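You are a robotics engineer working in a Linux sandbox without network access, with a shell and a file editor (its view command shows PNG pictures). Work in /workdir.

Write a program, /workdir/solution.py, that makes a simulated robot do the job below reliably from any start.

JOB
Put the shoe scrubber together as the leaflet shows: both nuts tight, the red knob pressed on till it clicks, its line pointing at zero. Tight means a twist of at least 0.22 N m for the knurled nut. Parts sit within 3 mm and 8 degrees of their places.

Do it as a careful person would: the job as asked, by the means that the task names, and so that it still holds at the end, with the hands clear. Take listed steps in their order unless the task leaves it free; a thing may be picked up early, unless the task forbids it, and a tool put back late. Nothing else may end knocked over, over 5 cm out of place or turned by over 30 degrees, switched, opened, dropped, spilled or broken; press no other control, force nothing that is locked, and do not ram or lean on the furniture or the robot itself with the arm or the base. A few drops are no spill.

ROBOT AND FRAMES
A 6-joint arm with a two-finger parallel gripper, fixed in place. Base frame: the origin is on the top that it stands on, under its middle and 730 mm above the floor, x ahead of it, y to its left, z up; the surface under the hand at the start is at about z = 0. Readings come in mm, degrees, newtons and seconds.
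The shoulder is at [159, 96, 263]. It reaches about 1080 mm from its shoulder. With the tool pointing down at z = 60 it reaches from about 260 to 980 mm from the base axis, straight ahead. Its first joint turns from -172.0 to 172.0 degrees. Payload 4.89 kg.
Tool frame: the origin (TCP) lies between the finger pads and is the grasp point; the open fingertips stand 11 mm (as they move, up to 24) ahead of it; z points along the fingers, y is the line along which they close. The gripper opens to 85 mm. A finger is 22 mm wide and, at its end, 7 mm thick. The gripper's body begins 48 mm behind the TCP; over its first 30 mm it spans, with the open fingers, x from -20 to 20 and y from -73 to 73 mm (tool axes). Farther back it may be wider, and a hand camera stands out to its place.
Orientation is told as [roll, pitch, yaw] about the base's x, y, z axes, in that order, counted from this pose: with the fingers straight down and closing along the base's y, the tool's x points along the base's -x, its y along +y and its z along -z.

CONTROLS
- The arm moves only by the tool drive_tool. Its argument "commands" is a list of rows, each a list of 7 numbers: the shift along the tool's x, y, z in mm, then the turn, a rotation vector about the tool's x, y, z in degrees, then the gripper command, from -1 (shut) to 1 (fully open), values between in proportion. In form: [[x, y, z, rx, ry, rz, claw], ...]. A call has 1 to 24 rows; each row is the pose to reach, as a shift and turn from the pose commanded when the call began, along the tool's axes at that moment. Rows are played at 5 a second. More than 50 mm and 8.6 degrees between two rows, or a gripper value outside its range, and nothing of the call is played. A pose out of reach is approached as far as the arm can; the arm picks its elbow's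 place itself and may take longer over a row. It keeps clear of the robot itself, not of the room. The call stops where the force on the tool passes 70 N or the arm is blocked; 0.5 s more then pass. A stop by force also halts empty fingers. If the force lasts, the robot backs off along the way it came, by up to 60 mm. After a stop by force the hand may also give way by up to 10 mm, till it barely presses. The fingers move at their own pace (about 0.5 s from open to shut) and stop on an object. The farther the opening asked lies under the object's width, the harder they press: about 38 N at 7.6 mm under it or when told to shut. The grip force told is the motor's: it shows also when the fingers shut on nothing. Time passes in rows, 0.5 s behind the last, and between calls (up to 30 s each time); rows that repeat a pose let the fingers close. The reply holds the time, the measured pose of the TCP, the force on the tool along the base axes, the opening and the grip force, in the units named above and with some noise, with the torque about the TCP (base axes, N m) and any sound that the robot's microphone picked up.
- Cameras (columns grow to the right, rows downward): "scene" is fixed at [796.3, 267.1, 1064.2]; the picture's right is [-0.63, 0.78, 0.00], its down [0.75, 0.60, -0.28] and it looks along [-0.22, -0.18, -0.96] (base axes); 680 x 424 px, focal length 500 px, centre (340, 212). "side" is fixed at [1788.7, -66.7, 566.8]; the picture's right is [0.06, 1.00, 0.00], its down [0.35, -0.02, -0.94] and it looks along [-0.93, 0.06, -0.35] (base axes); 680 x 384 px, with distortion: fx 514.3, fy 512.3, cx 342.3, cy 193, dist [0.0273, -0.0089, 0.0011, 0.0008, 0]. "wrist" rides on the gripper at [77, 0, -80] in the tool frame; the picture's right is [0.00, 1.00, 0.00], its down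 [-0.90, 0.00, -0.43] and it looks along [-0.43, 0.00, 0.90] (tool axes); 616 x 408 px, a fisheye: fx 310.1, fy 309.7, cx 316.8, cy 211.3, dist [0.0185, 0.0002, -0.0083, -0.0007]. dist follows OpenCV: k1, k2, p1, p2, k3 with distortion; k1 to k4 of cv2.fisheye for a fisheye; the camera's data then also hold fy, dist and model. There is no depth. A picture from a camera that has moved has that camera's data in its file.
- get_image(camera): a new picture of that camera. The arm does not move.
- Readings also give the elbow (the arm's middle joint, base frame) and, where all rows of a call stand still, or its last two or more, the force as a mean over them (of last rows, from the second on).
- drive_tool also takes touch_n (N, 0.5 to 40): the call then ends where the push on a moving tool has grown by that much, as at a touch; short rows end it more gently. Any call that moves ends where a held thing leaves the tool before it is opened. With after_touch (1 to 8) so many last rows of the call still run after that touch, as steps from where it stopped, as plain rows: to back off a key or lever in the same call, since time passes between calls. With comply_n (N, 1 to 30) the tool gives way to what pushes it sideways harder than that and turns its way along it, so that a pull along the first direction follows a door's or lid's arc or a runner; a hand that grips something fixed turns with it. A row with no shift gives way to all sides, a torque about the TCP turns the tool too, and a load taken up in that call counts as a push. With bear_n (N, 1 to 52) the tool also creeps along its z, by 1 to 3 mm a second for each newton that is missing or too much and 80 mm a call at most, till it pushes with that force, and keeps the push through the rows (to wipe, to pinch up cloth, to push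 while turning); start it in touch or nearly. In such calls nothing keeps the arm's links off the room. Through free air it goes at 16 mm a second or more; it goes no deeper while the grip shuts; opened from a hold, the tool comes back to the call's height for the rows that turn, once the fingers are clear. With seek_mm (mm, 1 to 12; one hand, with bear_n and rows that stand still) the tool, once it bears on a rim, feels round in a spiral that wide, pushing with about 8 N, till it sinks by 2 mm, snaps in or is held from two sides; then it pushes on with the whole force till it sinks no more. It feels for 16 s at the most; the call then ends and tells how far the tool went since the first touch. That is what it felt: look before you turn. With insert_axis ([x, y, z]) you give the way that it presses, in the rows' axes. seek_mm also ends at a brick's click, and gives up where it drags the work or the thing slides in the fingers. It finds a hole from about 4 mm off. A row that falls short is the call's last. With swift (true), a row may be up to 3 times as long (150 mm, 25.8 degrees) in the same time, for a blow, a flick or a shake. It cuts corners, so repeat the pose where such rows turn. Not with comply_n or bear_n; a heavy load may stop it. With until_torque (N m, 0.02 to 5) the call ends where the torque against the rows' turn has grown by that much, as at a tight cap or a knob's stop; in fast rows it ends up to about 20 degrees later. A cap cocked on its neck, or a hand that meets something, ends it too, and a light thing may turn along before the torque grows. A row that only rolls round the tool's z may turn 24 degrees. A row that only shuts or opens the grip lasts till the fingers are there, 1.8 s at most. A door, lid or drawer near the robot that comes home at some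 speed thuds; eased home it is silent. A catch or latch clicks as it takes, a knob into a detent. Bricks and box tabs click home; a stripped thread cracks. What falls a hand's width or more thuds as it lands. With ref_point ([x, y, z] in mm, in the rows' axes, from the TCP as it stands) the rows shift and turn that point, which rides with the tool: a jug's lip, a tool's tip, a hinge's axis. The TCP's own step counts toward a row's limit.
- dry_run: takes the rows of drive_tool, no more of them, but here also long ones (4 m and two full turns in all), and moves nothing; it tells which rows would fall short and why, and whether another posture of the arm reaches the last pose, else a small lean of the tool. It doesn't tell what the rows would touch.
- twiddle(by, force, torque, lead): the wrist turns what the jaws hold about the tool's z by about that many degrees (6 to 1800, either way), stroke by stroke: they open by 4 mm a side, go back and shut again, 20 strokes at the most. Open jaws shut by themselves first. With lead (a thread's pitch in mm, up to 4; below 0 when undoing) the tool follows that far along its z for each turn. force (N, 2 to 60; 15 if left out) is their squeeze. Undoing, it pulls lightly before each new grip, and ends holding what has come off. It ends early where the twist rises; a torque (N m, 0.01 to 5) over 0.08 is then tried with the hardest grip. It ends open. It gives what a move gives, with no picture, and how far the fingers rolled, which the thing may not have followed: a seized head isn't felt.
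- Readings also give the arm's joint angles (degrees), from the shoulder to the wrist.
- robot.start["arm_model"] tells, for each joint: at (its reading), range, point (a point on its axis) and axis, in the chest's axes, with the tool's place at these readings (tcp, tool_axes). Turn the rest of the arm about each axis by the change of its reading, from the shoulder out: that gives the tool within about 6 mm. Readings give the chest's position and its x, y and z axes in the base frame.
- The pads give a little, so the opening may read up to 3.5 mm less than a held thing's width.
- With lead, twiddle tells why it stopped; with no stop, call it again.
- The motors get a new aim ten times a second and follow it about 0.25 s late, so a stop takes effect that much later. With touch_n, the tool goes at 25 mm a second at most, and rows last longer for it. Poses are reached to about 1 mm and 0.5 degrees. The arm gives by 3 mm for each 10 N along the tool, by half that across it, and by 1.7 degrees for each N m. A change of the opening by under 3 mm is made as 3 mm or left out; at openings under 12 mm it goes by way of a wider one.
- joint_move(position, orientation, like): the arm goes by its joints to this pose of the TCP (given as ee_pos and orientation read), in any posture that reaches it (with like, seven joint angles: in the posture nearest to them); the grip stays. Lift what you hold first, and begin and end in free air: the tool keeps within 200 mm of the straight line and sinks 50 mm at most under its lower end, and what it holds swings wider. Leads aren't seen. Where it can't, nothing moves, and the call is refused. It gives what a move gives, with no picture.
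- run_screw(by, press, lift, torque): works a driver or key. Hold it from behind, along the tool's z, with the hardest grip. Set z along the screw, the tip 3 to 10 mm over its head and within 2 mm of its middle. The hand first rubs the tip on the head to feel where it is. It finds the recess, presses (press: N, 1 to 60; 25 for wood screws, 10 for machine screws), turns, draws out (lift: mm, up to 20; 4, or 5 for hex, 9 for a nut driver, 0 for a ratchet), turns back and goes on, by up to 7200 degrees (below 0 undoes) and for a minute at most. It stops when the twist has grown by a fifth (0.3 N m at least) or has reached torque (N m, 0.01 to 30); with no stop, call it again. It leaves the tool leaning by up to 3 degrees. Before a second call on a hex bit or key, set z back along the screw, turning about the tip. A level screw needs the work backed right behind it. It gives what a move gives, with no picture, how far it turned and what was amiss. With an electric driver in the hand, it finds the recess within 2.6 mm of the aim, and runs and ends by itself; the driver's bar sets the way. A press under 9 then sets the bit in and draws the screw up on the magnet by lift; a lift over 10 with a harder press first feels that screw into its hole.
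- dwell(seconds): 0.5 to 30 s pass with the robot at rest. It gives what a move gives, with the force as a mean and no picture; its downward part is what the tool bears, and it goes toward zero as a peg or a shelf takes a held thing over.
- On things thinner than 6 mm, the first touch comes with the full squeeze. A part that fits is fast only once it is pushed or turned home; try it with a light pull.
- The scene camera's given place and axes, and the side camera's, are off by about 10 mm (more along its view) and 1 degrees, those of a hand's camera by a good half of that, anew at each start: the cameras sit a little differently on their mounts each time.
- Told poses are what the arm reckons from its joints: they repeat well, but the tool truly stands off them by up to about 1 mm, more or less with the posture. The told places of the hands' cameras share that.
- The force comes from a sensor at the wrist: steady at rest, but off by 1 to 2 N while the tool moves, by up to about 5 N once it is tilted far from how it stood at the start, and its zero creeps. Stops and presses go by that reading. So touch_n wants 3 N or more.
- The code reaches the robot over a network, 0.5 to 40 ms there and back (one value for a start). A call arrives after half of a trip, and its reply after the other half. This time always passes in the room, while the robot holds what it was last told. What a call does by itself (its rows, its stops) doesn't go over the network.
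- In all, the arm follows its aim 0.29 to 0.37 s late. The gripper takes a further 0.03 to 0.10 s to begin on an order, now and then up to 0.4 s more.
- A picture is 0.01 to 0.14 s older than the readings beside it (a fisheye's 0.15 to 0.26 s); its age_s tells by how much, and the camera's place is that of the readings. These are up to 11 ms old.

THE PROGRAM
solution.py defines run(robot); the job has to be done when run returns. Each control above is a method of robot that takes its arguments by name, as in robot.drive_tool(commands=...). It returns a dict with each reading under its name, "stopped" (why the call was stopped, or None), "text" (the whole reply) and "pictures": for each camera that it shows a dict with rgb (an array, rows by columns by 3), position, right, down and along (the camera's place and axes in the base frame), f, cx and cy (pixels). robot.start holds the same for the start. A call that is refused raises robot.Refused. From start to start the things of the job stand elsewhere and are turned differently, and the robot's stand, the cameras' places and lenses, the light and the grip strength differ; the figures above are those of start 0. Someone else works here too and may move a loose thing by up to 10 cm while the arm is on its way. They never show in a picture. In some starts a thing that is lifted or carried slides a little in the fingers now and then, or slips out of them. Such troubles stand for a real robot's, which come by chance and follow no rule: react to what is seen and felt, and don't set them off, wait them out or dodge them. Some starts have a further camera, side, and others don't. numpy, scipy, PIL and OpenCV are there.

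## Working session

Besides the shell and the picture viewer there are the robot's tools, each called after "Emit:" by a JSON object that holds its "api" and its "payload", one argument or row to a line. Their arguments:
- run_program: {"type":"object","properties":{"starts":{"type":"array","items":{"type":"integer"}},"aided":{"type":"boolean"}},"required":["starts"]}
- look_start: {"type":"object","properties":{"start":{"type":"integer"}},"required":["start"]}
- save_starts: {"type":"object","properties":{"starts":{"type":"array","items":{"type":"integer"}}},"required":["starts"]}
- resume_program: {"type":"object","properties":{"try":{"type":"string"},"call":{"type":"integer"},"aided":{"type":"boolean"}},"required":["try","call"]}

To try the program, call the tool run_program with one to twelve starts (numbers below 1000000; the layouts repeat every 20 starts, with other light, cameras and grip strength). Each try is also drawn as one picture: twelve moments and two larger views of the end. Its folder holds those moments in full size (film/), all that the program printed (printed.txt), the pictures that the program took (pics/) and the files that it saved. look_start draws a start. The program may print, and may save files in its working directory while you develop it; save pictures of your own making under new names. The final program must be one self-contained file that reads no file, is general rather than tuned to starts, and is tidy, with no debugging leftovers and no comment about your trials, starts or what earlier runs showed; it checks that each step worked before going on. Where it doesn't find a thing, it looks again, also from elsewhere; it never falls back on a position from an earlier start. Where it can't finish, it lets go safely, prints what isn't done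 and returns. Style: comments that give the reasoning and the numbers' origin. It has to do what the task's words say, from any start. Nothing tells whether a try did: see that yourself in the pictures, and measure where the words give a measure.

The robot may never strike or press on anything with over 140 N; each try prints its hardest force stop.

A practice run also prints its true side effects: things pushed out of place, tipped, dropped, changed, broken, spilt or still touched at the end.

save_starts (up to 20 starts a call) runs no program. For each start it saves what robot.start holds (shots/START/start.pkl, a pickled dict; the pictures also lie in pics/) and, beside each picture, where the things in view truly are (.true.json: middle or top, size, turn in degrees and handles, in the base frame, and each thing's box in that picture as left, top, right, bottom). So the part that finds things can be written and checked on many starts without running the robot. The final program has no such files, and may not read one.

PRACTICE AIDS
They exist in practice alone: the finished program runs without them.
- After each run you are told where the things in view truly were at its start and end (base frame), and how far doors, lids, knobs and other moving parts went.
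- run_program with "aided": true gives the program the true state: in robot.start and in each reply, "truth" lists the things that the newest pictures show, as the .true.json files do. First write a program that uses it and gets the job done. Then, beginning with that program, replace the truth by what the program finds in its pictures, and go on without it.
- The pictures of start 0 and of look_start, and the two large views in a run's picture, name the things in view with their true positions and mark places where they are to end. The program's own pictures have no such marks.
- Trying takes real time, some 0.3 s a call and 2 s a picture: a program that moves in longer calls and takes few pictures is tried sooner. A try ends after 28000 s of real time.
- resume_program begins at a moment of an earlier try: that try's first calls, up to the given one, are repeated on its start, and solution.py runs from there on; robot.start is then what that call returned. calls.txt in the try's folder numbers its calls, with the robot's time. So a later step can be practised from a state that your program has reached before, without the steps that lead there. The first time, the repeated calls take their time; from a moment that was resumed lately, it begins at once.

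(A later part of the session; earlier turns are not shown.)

```bash
cd /workdir; cat src/f_arm.py; cat src/d_models.py
```

```text
# ------------------------------------------------------------------ the arm

FINGERS_DOWN = np.diag([-1.0, 1.0, -1.0])
# From the robot's arm_model: first axis, shoulder height, the two links, the wrist's
# offsets across and along the arm's plane, and the length from the wrist to the TCP.
AXIS = np.array([60.0, 0.0, 0.0])
SHOULDER_HEIGHT, UPPER_ARM, FOREARM = 263.0, 425.0, 392.0
WRIST_ACROSS, WRIST_ALONG, HAND = 133.8, 100.0, 242.0
# The elbow's range of 2 to 164 degrees as a distance from the shoulder, the nearest that the
# wrist may come to the arm's column, and the last joint's range, each with a little to spare.
SPAN, NEAREST_WRIST, LAST_JOINT = (155.0, 808.0), 195.0, 172.0
# With the first joint turned farther right than this, the arm comes close to the mast on the robot's stand.
MAST_AT = -113.0
# A wall may stand close behind the robot, so the elbow swings back hardly beyond the
# shoulder's housing, unless the work itself lies too near for that.
ELBOW_ROOM = 40.0
# Close to the column, the hand camera's housing can meet the shoulder's.
SHOULDER_RADIUS, CAMERA_CORNERS = 68.0, [[100, y, z] for y in (-40, 40) for z in (-62, -110)]


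def hand_pose(position, yaw, lean=0.0):
    """Fingers down; the camera sits opposite to heading(yaw). A positive lean lowers the camera's side."""
    return pose(position, rot('z', yaw) @ FINGERS_DOWN @ rot('y', -lean))


class Posture:
    """How the arm stands for a tool pose: its first and last joint, and where wrist and elbow are."""

    def __init__(self, tool):
        wrist = tool[:3, 3] - HAND * tool[:3, 2]
        radius = max(apart(wrist, AXIS), WRIST_ACROSS + 1)
        self.first = bearing_of(wrist) - np.degrees(np.arcsin(WRIST_ACROSS / radius))
        ahead, across = heading(self.first), heading(self.first + 90)
        # The wrist's middle link is square to the fingers and lies in the arm's plane.
        link = (tool[:3, 2] @ ahead) * UP - tool[2, 2] * ahead
        link /= np.linalg.norm(link)
        self.last = np.degrees(np.arctan2(link @ tool[:3, 1], -link @ tool[:3, 0]))
        shoulder = AXIS + SHOULDER_HEIGHT * UP
        forearm_end = wrist - WRIST_ALONG * link - WRIST_ACROSS * across - shoulder
        span = np.linalg.norm(forearm_end)
        bend = np.arccos(min((UPPER_ARM ** 2 + span ** 2 - FOREARM ** 2) / (2 * UPPER_ARM * span), 1))
        self.elbow_back = -UPPER_ARM * np.cos(np.arctan2(forearm_end[2], forearm_end @ ahead) + bend)
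        corners = apply(tool, CAMERA_CORNERS) - shoulder
        camera_gap = np.hypot(corners @ ahead, corners[:, 2]).min() - SHOULDER_RADIUS
        # How far the arm is from being too stretched or too folded, and from any limit at all.
        self.outward = SPAN[1] - span
        self.inward = min(span - SPAN[0], radius - NEAREST_WRIST, camera_gap)
        self.spare = min(self.outward, self.inward, LAST_JOINT - abs(self.last), self.first - MAST_AT)


def bearing_of(point):
    return np.degrees(np.arctan2(point[1], point[0] - AXIS[0]))


def reachable(tool, margin=0.0):
    """Whether the arm gets there with some room to spare, in mm and degrees."""
    return Posture(tool).spare >= margin


def within_reach(tool, elbow_room=np.inf):
    """The pose, drawn toward or away from the arm's column as far as the elbow needs."""
    tool = tool.copy()
    for _ in range(150):
        arm = Posture(tool)
        if arm.outward < 5:
            tool[:3, 3] -= heading(arm.first) * min(6 - arm.outward, 20)
        elif arm.inward < 3 or arm.elbow_back > elbow_room:
            tool[:3, 3] += 2 * heading(bearing_of(tool[:3, 3] - HAND * tool[:3, 2]))
        else:
            break
    return tool


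def raised(frame, height):
    return pose(frame[:3, 3] + height * UP, frame[:3, :3])


def at_height(frame, z):
    return raised(frame, z - frame[2, 3])


def backed(tool, distance):
    return nudged(tool, [0, 0, -distance, 0, 0, 0])


def between(start, end, share):
    """A pose part of the way. A long way is an arc about the column, which keeps the arm from folding up."""
    def angles(tool):
        # The yaw is counted so that it never winds past the last joint's ends.
        result, arm = Rotation.from_matrix(tool[:3, :3] @ FINGERS_DOWN).as_euler('ZYX', degrees=True), Posture(tool)
        result[0] = arm.first - arm.last + wrap(result[0] - arm.first + arm.last)
        return result

    def mix(measure):
        return measure(start) + (measure(end) - measure(start)) * share

    at, matrix = mix(lambda tool: tool[:3, 3]), rot('ZYX', mix(angles)) @ FINGERS_DOWN
    if apart(start[:3, 3], end[:3, 3]) < 80:
        return pose(at, matrix)
    bearing, radius = mix(lambda tool: np.array([bearing_of(tool[:3, 3]), apart(tool[:3, 3], AXIS)]))
    return within_reach(pose(AXIS + radius * heading(bearing) + at[2] * UP, matrix))


def route(waypoints, step):
    """Poses along the legs, about a step apart and within a row's limits of 50 mm and 8.6 degrees."""
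    poses = []
    for start, end in zip(waypoints, waypoints[1:]):
        whole = difference(start, end)
        count = int(max(np.linalg.norm(whole[:3]) / step, np.linalg.norm(whole[3:]) / 7.5)) + 1
        while True:
            leg = [start, *[between(start, end, share) for share in np.arange(1, count) / count], end]
            sizes = np.linalg.norm(np.reshape([difference(p, q) for p, q in zip(leg, leg[1:])], (-1, 2, 3)), axis=2)
            if count > 90 or (sizes < [48, 8.4]).all():
                break
            count += count // 6 + 1
        poses += leg[1:]
    return poses


def hand_points(opening):
    """Points all over the pads, knuckles, body and camera, in the tool's axes."""
    tip, inner = tip_reach(opening), opening / 2
    boxes = [([-11, inner, tip - 37], [11, inner + 9, tip]), ([-11, -inner - 9, tip - 37], [11, -inner, tip]),
             ([-20, inner - 5, -78], [20, inner + 31, tip - 37]), ([-20, -inner - 31, -78], [20, 5 - inner, tip - 37]),
             ([-20, -45, -78], [20, 45, -48]), ([-42, -45, -140], [42, 45, -78]), ([30, -40, -110], [100, 40, -62])]
    grids = [np.meshgrid(*[np.linspace(a, b, int((b - a) / 14) + 2) for a, b in zip(low, high)]) for low, high in boxes]
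    return np.vstack([np.stack(grid, -1).reshape(-1, 3) for grid in grids])


class Block:
    """Room taken from the table up to a height: a rectangle about a frame, widened by a radius."""

    def __init__(self, frame, top, radius=0.0, half=(0.0, 0.0)):
        self.to_own, self.top = inverse(upright(*frame[:2, 3], 0, yaw_of(frame))), top
        self.radius, self.half = radius, np.array(half)

    def distance(self, points):
        beside = np.maximum(np.abs(apply(self.to_own, points)[..., :2]) - self.half, 0)
        level, above = np.linalg.norm(beside, axis=-1) - self.radius, points[..., 2] - self.top
        return np.where((level > 0) & (above > 0), np.hypot(level, above), np.maximum(level, above))


def clearance(tool, points, blocks):
    """Least distance of points in the tool's axes from the blocks, as far as it is under 50 mm."""
    points = apply(tool, points)
    reach = np.linalg.norm(points[:, :2] - tool[:2, 3], axis=1).max() + 50
    near = [block for block in blocks if block.distance(tool[:3, 3] * [1, 1, 0]) < reach]
    return min([50, *[block.distance(points).min() for block in near]])


class Trouble(Exception):
    """A step went wrong in a way that another attempt may mend."""


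class Arm:
    """The robot's controls, with rows worked out from the measured pose."""

    def __init__(self, robot):
        self.robot = robot
        self.claw = 1.0
        self.mount = np.zeros(6)
        self.gripped = None  # the opening on the part that is held
        self.heard = ''
        self.read(robot.start)

    def read(self, reply):
        self.tool = pose(reply['ee_pos'], rot('xyz', reply['orientation']) @ FINGERS_DOWN)
        self.at = self.tool[:3, 3]
        self.opening = reply['width']
        self.force = np.array(reply.get('mean force', reply['force']), float)
        self.twist = reply['wrist_torque'][2]
        self.stopped = reply['stopped']
        self.heard += str(reply.get('heard', ''))
        if self.gripped is not None and self.opening < max(self.gripped - 8, 1.5):
            self.gripped = None
            raise Trouble('the part slipped out of the fingers')

    def rows(self, poses):
        return [[*map(float, difference(self.tool, p)), self.claw] for p in poses]

    def play(self, poses, **options):
        self.read(self.robot.drive_tool(commands=self.rows(poses), **options))

    def move(self, *waypoints, step=40.0, hold=0, **options):
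        """Go through the poses and rest for some rows; false if something stopped the hand."""
        poses = route([self.tool, *waypoints], step)
        while poses:
            # 20 rows turn less than a half circle, and leave room for the resting rows.
            batch, poses = poses[:20], poses[20:]
            self.play(batch + batch[-1:] * (0 if poses else hold), **options)
            if self.stopped:
                return False
        return True

    def travel(self, *waypoints, step=40.0, hold=3):
        """Go through free air. Where the arm is held up, it goes a little way back as it came."""
        start, target = self.tool, waypoints[-1]
        free = self.move(*waypoints, step=step, hold=hold)
        # Having borne a load, the arm may stand some millimetres beside its aim.
        if free and hold and 3 < np.linalg.norm(self.at - target[:3, 3]) < 15:
            self.move(target, hold=hold)
        if not free or np.linalg.norm(self.at - target[:3, 3]) > 8:
            way = [start, *route([start, *waypoints], 40)]
            here = max(np.argmin([np.linalg.norm(difference(self.tool, tool)) for tool in way]), 1)
            self.move(*way[max(here - 3, 0):here][::-1], step=20)
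            raise Trouble('the arm was held up on its way')

    def can_follow(self, waypoints):
        """Asks the robot, which also knows its own stand."""
        poses = [self.tool]
        for start, end in zip([self.tool, *waypoints], waypoints):
            leg = route([start, end], 40)
            poses += leg[::-max(len(leg) // 4, 1)][::-1]
        return 'fall short' not in self.robot.dry_run(commands=self.rows(poses[1:][-24:]))['text']

    def settle(self, target):
        """Close the gap left by a long move. The motors aim in steps of about 1.1 mm and 0.5 degrees."""
        for _ in range(3):
            gap = difference(self.tool, target)
            if apart(self.at, target[:3, 3]) < 0.7 and abs(gap[2]) < 1 and np.abs(gap[3:]).max() < 0.45:
                break
            self.move(target, hold=2)

    def aim_opening(self, width):
        self.claw = float(np.clip(width / 42.5 - 1, -1, 1))

    def set_opening(self, width):
        self.aim_opening(width)
        self.play([self.tool] * 4)

    def grip(self, width):
        """Shut the fingers on a thing of this width. The pads give, so the opening may read 3.5 mm less."""
        self.set_opening(0)
        if not max(width - 4, 1.5) < self.opening < width + 2.5:
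            raise Trouble(f'the fingers shut to {self.opening} mm instead of {width}')
        self.gripped = self.opening

    def release(self, width):
        self.gripped = None
        self.set_opening(width)

    def twiddle(self, angle, torque, lead):
        """Spin a nut with a light squeeze; true if its twist rose."""
        self.read(self.robot.twiddle(by=angle, force=15, torque=torque, lead=lead))
        self.aim_opening(self.opening)
        return bool(self.stopped)

    def look_at_scene(self):
        return View(self.robot.get_image(camera='scene')['pictures']['scene'])

    def look(self):
        picture = self.robot.get_image(camera='wrist')['pictures']['wrist']
        return View(picture, self.tool, self.opening, self.mount)

# ------------------------------------------------------------------ the scrubber's shapes
# Measured on the parts. The base's frame lies on the table under its middle, x toward
# the teal panel, y toward the guard's channel. A part's frame lies in the middle of its top.

BASE_HALF, PANEL_Z, DECK_Z = (160.0, 85.0), 57.5, 58.0
SPINDLES = ((-100.0, -14.0), (30.0, -14.0))
SPINDLE_HALF, SHOULDER_Z, SPINDLE_TOP = 6.0, 146.0, 164.0
RING, RING_TOP = (124.0, 42.0), 70.0
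CHANNEL, CHANNEL_TOP = (-35.0, 62.0), 74.0
KNOB_PIN, KNOB_PIN_TOP, KNOB_TOP = (124.0, -40.0), 70.0, 80.0
NUT_TOP, THREAD_PITCH = 172.0, 1.25
GUARD_HALF, GUARD_HEIGHT = 99.5, 110.0
HUB = 15.0  # radius of a collar's or disc's hub


def base_edges(eye, stacks=(DECK_Z, DECK_Z), guard=False):
    """Edges of the base that stay in sight when its spindles are stacked to these heights."""
    pin = np.array([*KNOB_PIN, PANEL_Z])
    drain = [[-35.2 + 6 * i, -58 + 6 * j, DECK_Z] for i in (-1, 0, 1) for j in (-1, 0, 1)]
    parts = [outline(circle(25.5, RING_TOP, DARK, 40, RING), PANEL_Z, eye),
             outline(circle(21.3, RING_TOP - 1.5, DARK, 40, RING, hole=True), PANEL_Z, eye),
             outline(rectangle(-140.3, 70.3, 54.5, 69.4, CHANNEL_TOP, DARK, (30, 4), 2), DECK_Z, eye),
             outline(circle(7.8, 59.0, ANY, 16, KNOB_PIN), PANEL_Z, eye),
             edge_rows(drain, [1, 0, 0], [0, 1, 0], DOT), edge_rows(drain, [0, 1, 0], [1, 0, 0], DOT),
             line(pin + [0, 18.5, 0], pin + [0, 21.5, 0], [1, 0, 0], LINE, 3)]
    for (x, y), top in zip(SPINDLES, stacks):
        for i, j in ((1, 1), (1, -1), (-1, 1), (-1, -1)):
            corner = np.array([x + i * SPINDLE_HALF, y + j * SPINDLE_HALF])
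            if top < 130 and ((eye[:2] - corner) * [i, j] > 0).any():
                count = int(140 - top) // 6 + 2
                parts.append(line([*corner, top + 4], [*corner, SHOULDER_Z - 5], [i, -j, 0], ANY, count))
    edges = np.vstack(parts)
    hidden = np.zeros(len(edges), bool)
    for at, top in zip(SPINDLES, stacks):
        off_spindle = np.linalg.norm(edges[:, :2] - at, axis=1) > 12
        hidden |= off_spindle & hidden_by_drum(edges[:, :3], eye, at, 10, DECK_Z, SPINDLE_TOP + 8)
        if top > DECK_Z:
            hidden |= hidden_by_drum(edges[:, :3], eye, at, 44 if top > 80 else 27, DECK_Z, top - 2)
    if guard:
        hidden |= crosses_box(eye, edges[:, :3], [-137, 58, CHANNEL_TOP], [67, 66, 172])
    return edges[~hidden]


def square_hole(half, kind):
    return rectangle(-half, half, -half, half, 0, kind, (8, 8), 1.0, hole=True)


def collar_edges(eye):
    flange = outline(circle(24.8, -13.2, DARK, 36), -14.3, eye)
    return np.vstack([square_hole(6.9, ANY), circle(14.4, 0, ANY, 24),
                      flange[~hidden_by_drum(flange[:, :3], eye, (0, 0), HUB + 1, -13, 0)]])


def disc_edges(eye):
    core = circle(22, -13, BRIGHT, 20)
    return np.vstack([square_hole(6.5, BRIGHT), circle(HUB, 0, ANY, 28),
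                      core[~hidden_by_drum(core[:, :3], eye, (0, 0), HUB + 1, -13, 0)]])


def nut_edges(eye):
    return np.vstack([circle(8, 0, REDDER, 32), circle(15, -0.5, ANY, 20)])


def knob_edges(eye):
    """The knob's white line runs from its middle toward its y."""
    rim, face = circle(15.4, -1.5, REDDER, 40), circle(14.1, 0, ANY, 32)
    round_edges = np.vstack([rim[~facing(rim, eye)], face[facing(face, eye)]])
    return np.vstack([round_edges[(round_edges[:, 1] < 0) | (np.abs(round_edges[:, 0]) > 3)],
                      line([-1.3, 3.5, 0], [-1.3, 14, 0], [-1, 0, 0], BRIGHT, 10),
                      line([1.3, 3.5, 0], [1.3, 14, 0], [1, 0, 0], BRIGHT, 10),
                      line([-0.6, 2.2, 0], [0.6, 2.2, 0], [0, -1, 0], BRIGHT, 2)])


def cup_edges(eye):
    return np.vstack([circle(20.8, -0.7, ANY, 40), circle(18.4, -0.7, BRIGHT, 40, hole=True)])


def guard_edges(eye):
    """The guard's top runs along its x. A side that is turned to the eye shows the face below instead."""
    top = rectangle(-GUARD_HALF, GUARD_HALF, -1.9, 1.9, 0, BLUER, (30, 4), 0.8)
    ends = [line([x, 0, -8], [x, 0, -85], [np.sign(x), 0, 0], BLUER, 8) for x in (-GUARD_HALF, GUARD_HALF)]
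    steep = abs(eye[1]) < 0.25 * eye[2]
    top = top[steep | ~facing(top, eye)]
    return top if abs(eye[1]) < 20 else np.vstack([top, *ends])
```

```bash
cd /workdir; cat src/c_fit.py src/e_find.py; cat dev/hook.py; cat dev/exg.py
```

```text
# ------------------------------------------------------------------ fitting edges
# An edge model is a table with one row a sample: point (3), direction along the
# edge (3), direction out of the surface (3) and what is expected across it.

# Inside is darker, brighter, redder, bluer or just different; a bright line; a dark dot.
DARK, BRIGHT, REDDER, BLUER, ANY, LINE, DOT = range(7)


def edge_rows(points, along, out, kind):
    points = np.atleast_2d(np.asarray(points, float))
    return np.hstack([points, np.broadcast_to(along, points.shape), np.broadcast_to(out, points.shape),
                      np.full((len(points), 1), kind)])


def circle(radius, z, kind, count=36, at=(0, 0), hole=False):
    angle = (np.arange(count) + 0.5) * 2 * np.pi / count
    out = np.stack([np.cos(angle), np.sin(angle), 0 * angle], 1)
    return edge_rows(out * radius + [at[0], at[1], z], np.cross(UP, out), -out if hole else out, kind)


def line(start, end, out, kind, count):
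    start, end = np.array(start, float), np.array(end, float)
    share = (np.arange(count)[:, None] + 0.5) / count
    return edge_rows(start + (end - start) * share, (end - start) / np.linalg.norm(end - start), out, kind)


def rectangle(x0, x1, y0, y1, z, kind, counts, inset=0.0, hole=False):
    s = -1 if hole else 1
    return np.vstack([line([x0 + inset, y0, z], [x1 - inset, y0, z], [0, -s, 0], kind, counts[0]),
                      line([x0 + inset, y1, z], [x1 - inset, y1, z], [0, s, 0], kind, counts[0]),
                      line([x0, y0 + inset, z], [x0, y1 - inset, z], [-s, 0, 0], kind, counts[1]),
                      line([x1, y0 + inset, z], [x1, y1 - inset, z], [s, 0, 0], kind, counts[1])])


def facing(edges, eye):
    """Whether the wall under each sample is turned toward the eye."""
    return ((eye - edges[:, :3]) * edges[:, 6:9]).sum(1) > 0


def outline(edges, foot, eye):
    """Outline of a wall whose top edge is given: its foot where the wall is seen, else its top."""
    edges = edges.copy()
    edges[facing(edges, eye), 2] = foot
    return edges


def hidden_by_drum(points, eye, at, radius, z0, z1):
    """Whether an upright cylinder stands between the eye and the points."""
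    way = points - eye
    drop = np.minimum(way[:, 2], -1e-6)
    enter, leave = np.clip((z1 - eye[2]) / drop, 0, 1), np.clip((z0 - eye[2]) / drop, 0, 1)
    level = way[:, :2]
    share = np.clip(level @ (np.asarray(at) - eye[:2]) / ((level ** 2).sum(1) + 1e-9), enter, leave)
    return (leave > enter) & (np.linalg.norm(eye[:2] + level * share[:, None] - at, axis=1) < radius)


def edge_profiles(view, frame, edges, reach):
    """Strength of each sample's edge at half-pixel steps across it."""
    points = apply(frame, edges[:, :3])
    uv = view.project(points)
    along = view.project(points + 0.5 * edges[:, 3:6] @ frame[:3, :3].T) - uv
    along /= np.linalg.norm(along, axis=1, keepdims=True) + 1e-9
    across = np.stack([-along[:, 1], along[:, 0]], 1)
    out = view.project(points + 0.5 * edges[:, 6:9] @ frame[:3, :3].T) - uv
    across *= np.where((across * out).sum(1) < 0, -1, 1)[:, None]
    steps = np.arange(-2 * int(reach) - 5, 2 * int(reach) + 6) / 2
    row = uv[:, None] + across[:, None] * steps[:, None]
    colour = sum(view.sample(row + side * along[:, None]) for side in (-1, 0, 1)) / 3
    # The logarithm makes an edge on a black part count like one on a white part.
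    level = np.log(np.maximum(colour, 0) + 25)
    gain = 1 / (colour.mean((1, 2), keepdims=True) + 25)
    slope = (colour[:, 5:-3] - colour[:, 3:-5]) * gain
    grey = slope.mean(2)
    ridge = (level[:, 4:-4] - (level[:, :-8] + level[:, 8:]) / 2).mean(2)
    red = slope[..., 1:].mean(2) - slope[..., 0]
    blue = slope[..., 0] - slope[..., 2]
    kind = edges[:, 9, None]
    strength = np.select([kind == DARK, kind == BRIGHT, kind == REDDER, kind == BLUER, kind == LINE, kind == DOT],
                         [grey, -grey, red, blue, ridge, -ridge], np.sqrt((slope ** 2).mean(2)))
    return uv, across, steps[4:-4], strength


def find_edges(view, frame, edges, reach):
    """For each sample: the pixel of the edge near it, the direction across, and its strength."""
    uv, across, steps, strength = edge_profiles(view, frame, edges, reach)
    middle = strength[:, 1:-1]
    peaks = (middle >= strength[:, :-2]) & (middle > strength[:, 2:])
    merit = np.where(peaks, middle, 0) * np.exp(-0.7 * (steps[1:-1] / reach) ** 2)
    best = merit.argmax(1)
    n = np.arange(len(uv))
    before, top, after = strength[n, best], strength[n, best + 1], strength[n, best + 2]
    shift = np.clip(0.5 * (before - after) / np.minimum(before - 2 * top + after, -1e-9), -0.5, 0.5)
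    offset = steps[best + 1] + shift / 2
    return uv + across * offset[:, None], across, np.where(merit[n, best] > 0, top, 0)


class Fit:
    """A fitted pose, the share of the model's edges found on it and how many were in sight."""

    def __init__(self, frame, share, count):
        self.frame, self.share, self.count = frame, share, count
        self.at, self.yaw = frame[:3, 3], yaw_of(frame)


def fit_edges(views, model, frame, leeway, reaches=(4, 3, 2, 2), anchor=None):
    """Move a model's frame till its edges lie on those of the pictures.

    model(eye) gives the edges seen from a point of its frame. leeway tells how
    far each of the six ways may plausibly differ from the anchor.
    """
    anchor = frame if anchor is None else anchor
    stiffness = 1 / np.maximum(np.asarray(leeway, float), 1e-3)
    share, count = 0.0, 0
    for reach in reaches:
        found = []
        for view in views:
            edges = model(apply(inverse(frame), view.eye))
            edges = edges[view.sees(apply(frame, edges[:, :3]))]
            if len(edges):
                found.append((view, edges[:, :3], *find_edges(view, frame, edges, reach)))
        if not found:
            return Fit(frame, 0.0, 0)
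        strength = np.concatenate([f[4] for f in found])

        def misses(trial):
            return np.concatenate([((view.project(apply(trial, points)) - uv) * across).sum(1)
                                   for view, points, uv, across, _ in found])

        for _ in range(3):
            miss = misses(frame)
            slopes = np.stack([misses(nudged(frame, 0.01 * way)) - miss for way in np.eye(6)], 1) / 0.01
            # Neighbouring samples err alike, so each counts as good to a pixel only.
            weight = np.clip(strength / 0.06, 0, 1) ** 2 / (1 + (miss / (0.3 * reach)) ** 2) ** 2
            normal = slopes.T @ (slopes * weight[:, None]) + np.diag(stiffness ** 2)
            pull = slopes.T @ (miss * weight) + stiffness ** 2 * difference(anchor, frame)
            frame = nudged(frame, -np.linalg.solve(normal, pull))
        # Grain makes peaks of about 0.015; a true edge stands out from that.
        share, count = float(np.mean((np.abs(misses(frame)) < 0.9) & (strength > 0.025))), len(strength)
    return Fit(frame, share, count)


def edges_as_seen(view, model, frame):
    """A fitted model's edges, moved onto those of the picture. From this close, no model is exact to a pixel."""
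    edges = model(apply(inverse(frame), view.eye))
    edges = edges[view.sees(apply(frame, edges[:, :3]))]
    uv, across, strength = find_edges(view, frame, edges, 2)
    here = view.project(apply(frame, edges[:, :3]))
    millimetre_out = view.project(apply(frame, edges[:, :3] + edges[:, 6:9])) - here
    edges[:, :3] += edges[:, 6:9] * (((uv - here) * across).sum(1) / (millimetre_out * across).sum(1))[:, None]
    return edges[strength > 0.04]


def square_turn(views, frame):
    """By how much a square hole is turned from a frame's axes: the commonest direction of its edges.

    Both edges of its chamfer run alike, so it does not matter which of them catches the light.
    """
    angles, weights = [], []
    for view in views:
        rgb, seen, points = view.flatten(frame, 12, 12, 0.25)
        level = cv2.GaussianBlur(np.log(np.maximum(rgb, 0) + 25), (0, 0), 2.5)
        along_y, along_x = np.gradient(level, axis=(0, 1))
        near_hole = seen & (np.linalg.norm(points - frame[:3, 3], axis=-1) < 10.5)
        doubled = ((along_x + 1j * along_y) ** 2).sum(-1)[near_hole]
        angles.append(np.degrees(np.angle(doubled)) / 2)
        weights.append(np.abs(doubled))
    turns = np.arange(-45, 45, 0.25)
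    votes, _ = np.histogram(wrap(np.concatenate(angles), 90), np.r_[turns, 45] - 0.125, weights=np.concatenate(weights))
    return turns[(np.exp(-0.5 * (wrap(turns[:, None] - turns, 90) / 5) ** 2) @ votes).argmax()]


# ------------------------------------------------------------------ finding things by their colours

def ramp(value, low, high):
    return np.clip((value - low) / (high - low), 0, 1)


# How much a pixel is of each colour, from u = log(red / green) and v = log(green / blue), which do not
# change with the light. As (u, v), blue is (-0.45, -0.6), teal (-0.45, -0.07), yellow (0.2, 1.2), the cup's
# orange (0.4, 0.3) to (0.9, 1), red (0.9, 0) and the wood (0.2, 0.3). Colour casts shift these by about 0.05.
TINTS = {'blue': lambda u, v: ramp(-v, 0.2, 0.38) * ramp(-u, 0.05, 0.2),
         'teal': lambda u, v: ramp(-u, 0.13, 0.27) * ramp(v - 0.4 * u, -0.04, 0.03),
         'yellow': lambda u, v: ramp(v, 0.5, 0.8) * ramp(u, 0.46, 0.36),
         'warm': lambda u, v: ramp(u, 0.27, 0.38),
         'red': lambda u, v: ramp(u, 0.33, 0.55) * ramp(v, 0.36, 0.24),
         'grey': lambda u, v: ramp(np.hypot(u, v), 0.26, 0.14),
         'wood': lambda u, v: ramp(u, 0.06, 0.14) * ramp(v, 0.12, 0.2),
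         'cool': lambda u, v: np.clip(-u - v, 0, 0.3)}


class Chart:
    """A view's colours, laid out on level planes around a point. Heights count from that point's."""

    def __init__(self, view, centre, reach, cell=2.5):
        self.view, self.centre, self.reach, self.cell = view, np.asarray(centre, float), reach, cell
        self.planes = {}

    def layer(self, tint, z):
        """A tint, or the logarithm of the 'light', on a plane, and which of its cells are seen."""
        if z not in self.planes:
            rgb, seen, _ = self.view.flatten(pose(self.centre + z * UP), self.reach, self.reach, self.cell)
            self.planes[z] = cv2.split(np.log(np.maximum(rgb, 0) + 8)), seen
        (red, green, blue), seen = self.planes[z]
        values = (red + green + blue) / 3 if tint == 'light' else TINTS[tint](red - green, green - blue)
        return values, seen.astype(np.float32)

    def points(self, rows, columns, z):
        return self.centre + np.stack([columns, rows, 0 * rows], -1) * self.cell + [-self.reach, -self.reach, z]

    def mean(self, tint, z, kernel, power=1, needed=0.8):
        """Mean of a tint under a kernel, for each place of it; NaN where too little is seen."""
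        values, seen = self.layer(tint, z)
        kernel = kernel.astype(np.float32) / kernel.sum()
        total, share = (cv2.filter2D(layer, -1, kernel, borderType=cv2.BORDER_CONSTANT)
                        for layer in (values ** power * seen, seen))
        return total / np.where(share > needed, share, np.nan)

    def offsets(self, reach):
        steps = np.arange(-int(reach / self.cell), int(reach / self.cell) + 1) * self.cell
        return np.meshgrid(steps, steps)

    def ring(self, tint, z, inner, outer, power=1):
        radius = np.hypot(*self.offsets(outer))
        return self.mean(tint, z, (radius >= inner) & (radius <= outer), power, 0.5 if inner > 15 else 0.8)

    def unevenness(self, z, inner, outer):
        variance = self.ring('light', z, inner, outer, 2) - self.ring('light', z, inner, outer) ** 2
        return np.sqrt(np.maximum(variance, 0))

    def peaks(self, score, z, least):
        """(score, point) of the local bests, best first."""
        score = np.nan_to_num(score).astype(np.float32)
        best = (score >= cv2.dilate(score, np.ones((int(50 / self.cell) | 1,) * 2))) & (score > least)
        return sorted(zip(score[best].tolist(), self.points(*np.nonzero(best), z)), key=lambda peak: -peak[0])


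# Each score is a product of conditions, and near 1 where the part stands.

def coloured_disc_score(tint):
    def score(chart):
        return (chart.ring(tint, 26, 9, 19) * ramp(chart.ring(tint, 14, 25, 38), 0.1, 1)
                * (1 - chart.ring(tint, 8, 47, 56)))
    return score


def white_disc_score(chart):
    """A bright core with a dark hole, among grey bristles."""
    core = chart.ring('light', 24, 10, 18)
    return (np.tanh((core - chart.ring('light', 14, 27, 38) - chart.unevenness(14, 27, 38) / 2).clip(0) / 0.2)
            * np.tanh((core - chart.ring('light', 30, 0, 5)).clip(0) / 0.25)
            * chart.ring('grey', 24, 0, 20) * ramp(chart.ring('grey', 14, 25, 36), 0.2, 0.7)
            * ramp(chart.unevenness(24, 10, 18), 0.45, 0.15))


def collar_score(chart):
    """A dark patch, as dark toward its rim as within, on an even ground."""
    ground = chart.ring('light', 2, 30, 37) - chart.unevenness(2, 30, 37) / 2
    patch = np.maximum(chart.ring('light', 6, 17, 23), chart.ring('light', 14, 0, 14))
    return (np.tanh((ground - patch).clip(0) / 0.25) * chart.ring('grey', 10, 0, 21)
            * ramp(chart.ring('red', 24, 0, 14), 0.08, 0.01) * ramp(chart.unevenness(10, 8, 21), 0.45, 0.2))


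def nut_score(chart):
    """A red cap on a dark body."""
    body = chart.ring('light', 22, 11, 15.5)
    return (ramp(chart.ring('red', 24, 0, 6), 0.05, 1) * ramp(chart.ring('red', 24, 11.5, 16), 0.5, 0)
            * np.tanh((chart.ring('light', 2, 27, 34) - body).clip(0) / 0.3))


def knob_score(chart):
    return ramp(chart.ring('red', 22, 0, 14), 0.4, 0.95) * ramp(chart.ring('red', 12, 24, 32), 0.5, 0)


def cup_score(chart):
    """A warm patch that takes in both the cup's mouth and its foot; the knob is too small for that."""
    return (ramp(chart.ring('warm', 48, 0, 21), 0.4, 1) * ramp(chart.ring('warm', 4, 0, 19), 0.4, 1)
            * (1 - chart.ring('warm', 26, 36, 44)))


def search_base(view, centre, reach):
    """(score, frame) of the base: a teal panel and a teal rim around a deck that is not teal."""
    chart = Chart(view, [*centre[:2], 0], reach, 5.0)
    teal, seen = chart.layer('teal', PANEL_Z)
    east, north = chart.offsets(230)
    best = (0.0, upright(*centre[:2], 0))
    for yaw in range(0, 360, 4):
        cos, sin, _ = heading(yaw)
        x, y = east * cos + north * sin, north * cos - east * sin
        beyond = np.maximum(np.abs(x) - BASE_HALF[0], np.abs(y) - BASE_HALF[1])
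        zones = ((0.6, (beyond < -3) & (x > 84)), (0.4, (beyond < 0) & (beyond > -9) & (x < 84)),
                 (-0.8, (beyond < -16) & (x < 68)), (-0.4, (beyond > 15) & (beyond < 40)))
        kernel = sum(weight * zone / zone.sum() for weight, zone in zones).astype(np.float32)
        score = cv2.filter2D(teal * seen, -1, kernel, borderType=cv2.BORDER_CONSTANT)
        cell = np.unravel_index(score.argmax(), score.shape)
        if score[cell] > best[0]:
            best = (float(score[cell]), upright(*chart.points(*cell, 0), yaw))
    return best


def search_guard(charts, z):
    """Likely (score, frame) of the guard's top: lines as long as it, bluer in each chart than what lies beyond."""
    first = charts[0]
    east, north = first.offsets(first.reach)
    layers = []
    for chart in charts:
        # The base and the blue discs are bluish too, but far more so than the clear guard.
        foreign = np.maximum(chart.layer('teal', z)[0], chart.layer('blue', z)[0])
        layers.append(np.dstack([*chart.layer('cool', z), cv2.dilate(cv2.blur(foreign, (3, 3)), np.ones((7, 7)))]))
    along = np.arange(-50, 51) * first.cell
    kernel = (np.abs(along) < GUARD_HALF) * first.cell / (2 * GUARD_HALF)
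    kernel -= (np.abs(along) > GUARD_HALF + 3) * kernel.max()
    lines = []
    for yaw in range(180):
        frame = upright(*(first.centre + z * UP), yaw)
        cos, sin, _ = heading(yaw)
        where = [((offset + first.reach) / first.cell).astype(np.float32)
                 for offset in (east * cos - north * sin, east * sin + north * cos)]
        contrasts = []
        for chart, layer in zip(charts, layers):
            cool, seen, foreign = cv2.split(cv2.remap(layer, *where, cv2.INTER_LINEAR))
            far_side = north > apply(inverse(frame), chart.view.eye)[1]
            beyond = np.where(far_side, np.roll(cool, -3, 0), np.roll(cool, 3, 0))
            contrast = np.tanh((cool - beyond).clip(0) / 0.08) * ramp(foreign, 0.9, 0.6)
            contrasts.append(np.where(seen > 0.99, contrast, 0.3))
        score = cv2.filter2D(np.min(contrasts, 0), -1, kernel[None], borderType=cv2.BORDER_CONSTANT)
        lines += [(float(score[cell]), frame @ upright(east[cell], north[cell], 0))
                  for cell in enumerate(score.argmax(1)) if score[cell] > 0.45]
    distinct = []
    for score, frame in sorted(lines, key=lambda found: -found[0]):
        steps = [np.abs(difference(other, frame)) for _, other in distinct]
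        if len(distinct) < 6 and all(step[1] > 12 or 12 < step[5] < 168 for step in steps):
            distinct.append((score, frame))
    return distinct


# ---- development hooks
import pickle as _pk, time as _tm
_LOG=open('log.txt','w')
def log(*a):
    with np.printoptions(suppress=True,precision=2,linewidth=200,legacy='1.25'): print(*a,file=_LOG,flush=True)
_STD=('stopped','text','time','ee_pos','orientation','force','mean force','wrist_torque','width','finger_force','joint angles','elbow',"joints allow a turn about the tool's z of",'chest position','chest axes','truth','pictures','arm_model')
class Spy:
    def __init__(s,robot): s.r=robot; s.start=robot.start; s.Refused=robot.Refused; s.n=0; s.k=0; s.last=robot.start; s.truth=robot.start.get('truth'); globals()['_SPY']=s
    def __getattr__(s,name):
        def call(**kw):
            r=getattr(s.r,name)(**kw); s.k+=1
            if r.get('truth') and r.get('pictures'): s.truth=r['truth']
            if name=='get_image':
                l=s.last; fn=f"{kw['camera']}{s.n:03d}"; s.n+=1; log(f'  #{s.k} PIC',fn)
                _pk.dump(dict(pic=r['pictures'][kw['camera']],p=np.array(l['ee_pos']),R=rot('xyz',l['orientation'])@FINGERS_DOWN,w=l['width'],truth=r.get('truth')),open(fn+'.pkl','wb'))
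            elif name=='dry_run': log(f'  #{s.k} dry',r['text'][:150])
            else:
                s.last=r; o={k:v for k,v in kw.items() if k!='commands'}
                log(f'  #{s.k} {name[:5]}',len(kw.get('commands',[])),o or '','t',r['time'],r['ee_pos'],r['orientation'],'F',r.get('mean force',r['force']),'Tz',r['wrist_torque'][2],'w',r['width'],r['finger_force'],'j',r['joint angles'][0],r['joint angles'][1],r['joint angles'][6],('STOP '+r['stopped'][:90]) if r['stopped'] else '',{k:v for k,v in r.items() if k not in _STD and not k.startswith('stopped')} or '')
            return r
        return call
    def true(s,name): return [t for t in s.truth if t['name']==name]
def true_frame(t): return upright(*t['centre'][:2],0 if t['name']=='scrubber base' else t['foot_top_z'][1],t['yaw'])
def TRUTH(kind,fit):
    T=[t for t in (_SPY.truth or []) if t['name']==kind.name]
    if not T: return ''
    t=min(T,key=lambda t:apart(t['centre'],fit.at)); top=np.array(t['centre'])+[0,0,kind.height/2]
    return 'ERR %s yaw %.0f tilt %s'%(np.round(fit.at-top,1),wrap(fit.yaw-t['yaw'],kind.period) if kind.period else 0,t['tilt'])
def run(robot):
    robot=Spy(robot); job=Job(robot); arm,bench=job.arm,job.bench; arm.aim_opening(18)
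    arm.mount=np.array([1.68,1.37,-0.11,0.23,-0.08,-0.24]); bench.base=upright(336.7,43.4,0,95.6); bench.stacks=[150,150]
    job.to_do=job.to_do[10:]; seat,knob,cup=job.to_do; seat.visited=True
    def true(tag):
        robot.get_image(camera='wrist'); t=robot.true('splash guard')[0]; log('TRIAL',tag,t['centre'],t['tilt'])
    log('steady',job.steady_guard(seat)); true('start')
    for err in [(0,0),(3,0),(-3,0),(0,2),(0,-2),(3,2),(-3,-2),(7,-2),(-7,2),(0,3.5)]:
        try:
            home=bench.base@upright(*seat.at,seat.home); guard=Part(GUARD,home); grip=grip_pose(guard,yaw_of(home),0)
            arm.aim_opening(30); bench.go(raised(grip,45)); arm.move(grip,step=5,hold=2); arm.settle(grip); arm.grip(4)
            bench.load=Load(guard,arm.look()); job.last_grip=grip
            arm.travel(raised(arm.tool,26),step=6)
            job.feed_guard(seat,upright(seat.at[0]+err[0],seat.at[1]+err[1],168)); job.let_go(); true(err)
            log('steady',job.steady_guard(seat)); true('after')
        except Trouble as e:
            log('TROUBLE',e); job.back_off(); job.persist(job.attempt,seat); true('mended')
    # tip it on purpose, then mend
    for side in (1,-1):
        home=bench.base@upright(*seat.at,seat.home); grip=grip_pose(Part(GUARD,home),yaw_of(home),0)
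        arm.aim_opening(30); bench.go(raised(grip,45)); arm.move(grip,step=5,hold=2); arm.move(nudged(grip,[0,side*18,0,0,0,0]),step=3,hold=2); arm.move(grip,hold=2); true('tipped')
        log('steady',job.steady_guard(seat)); true('after')
    bench.guard_in=True
    knob.places=lambda z:[upright(*knob.at,z,20)]
    try: job.attempt(knob)
    except Trouble as e: log('TROUBLE',e)
    robot.get_image(camera='wrist'); log(robot.true('speed knob'))
    if not bench.load:
        k=Part(KNOB,bench.base@upright(*knob.at,80)); grip=grip_pose(k,facing_yaw(k.at),0); arm.aim_opening(50); bench.go(raised(grip,40)); arm.move(grip,step=5,hold=2); arm.grip(32)
        for i in range(8):
            arm.play([nudged(arm.tool,[0,0,0,0,0,3])]*3); robot.get_image(camera='wrist'); log('turn',i,yaw_of(arm.tool@pose([0,0,0],FINGERS_DOWN)),arm.twist,robot.true('speed knob')[0]['yaw'],arm.heard)
        arm.release(50); arm.travel(raised(arm.tool,120))
```

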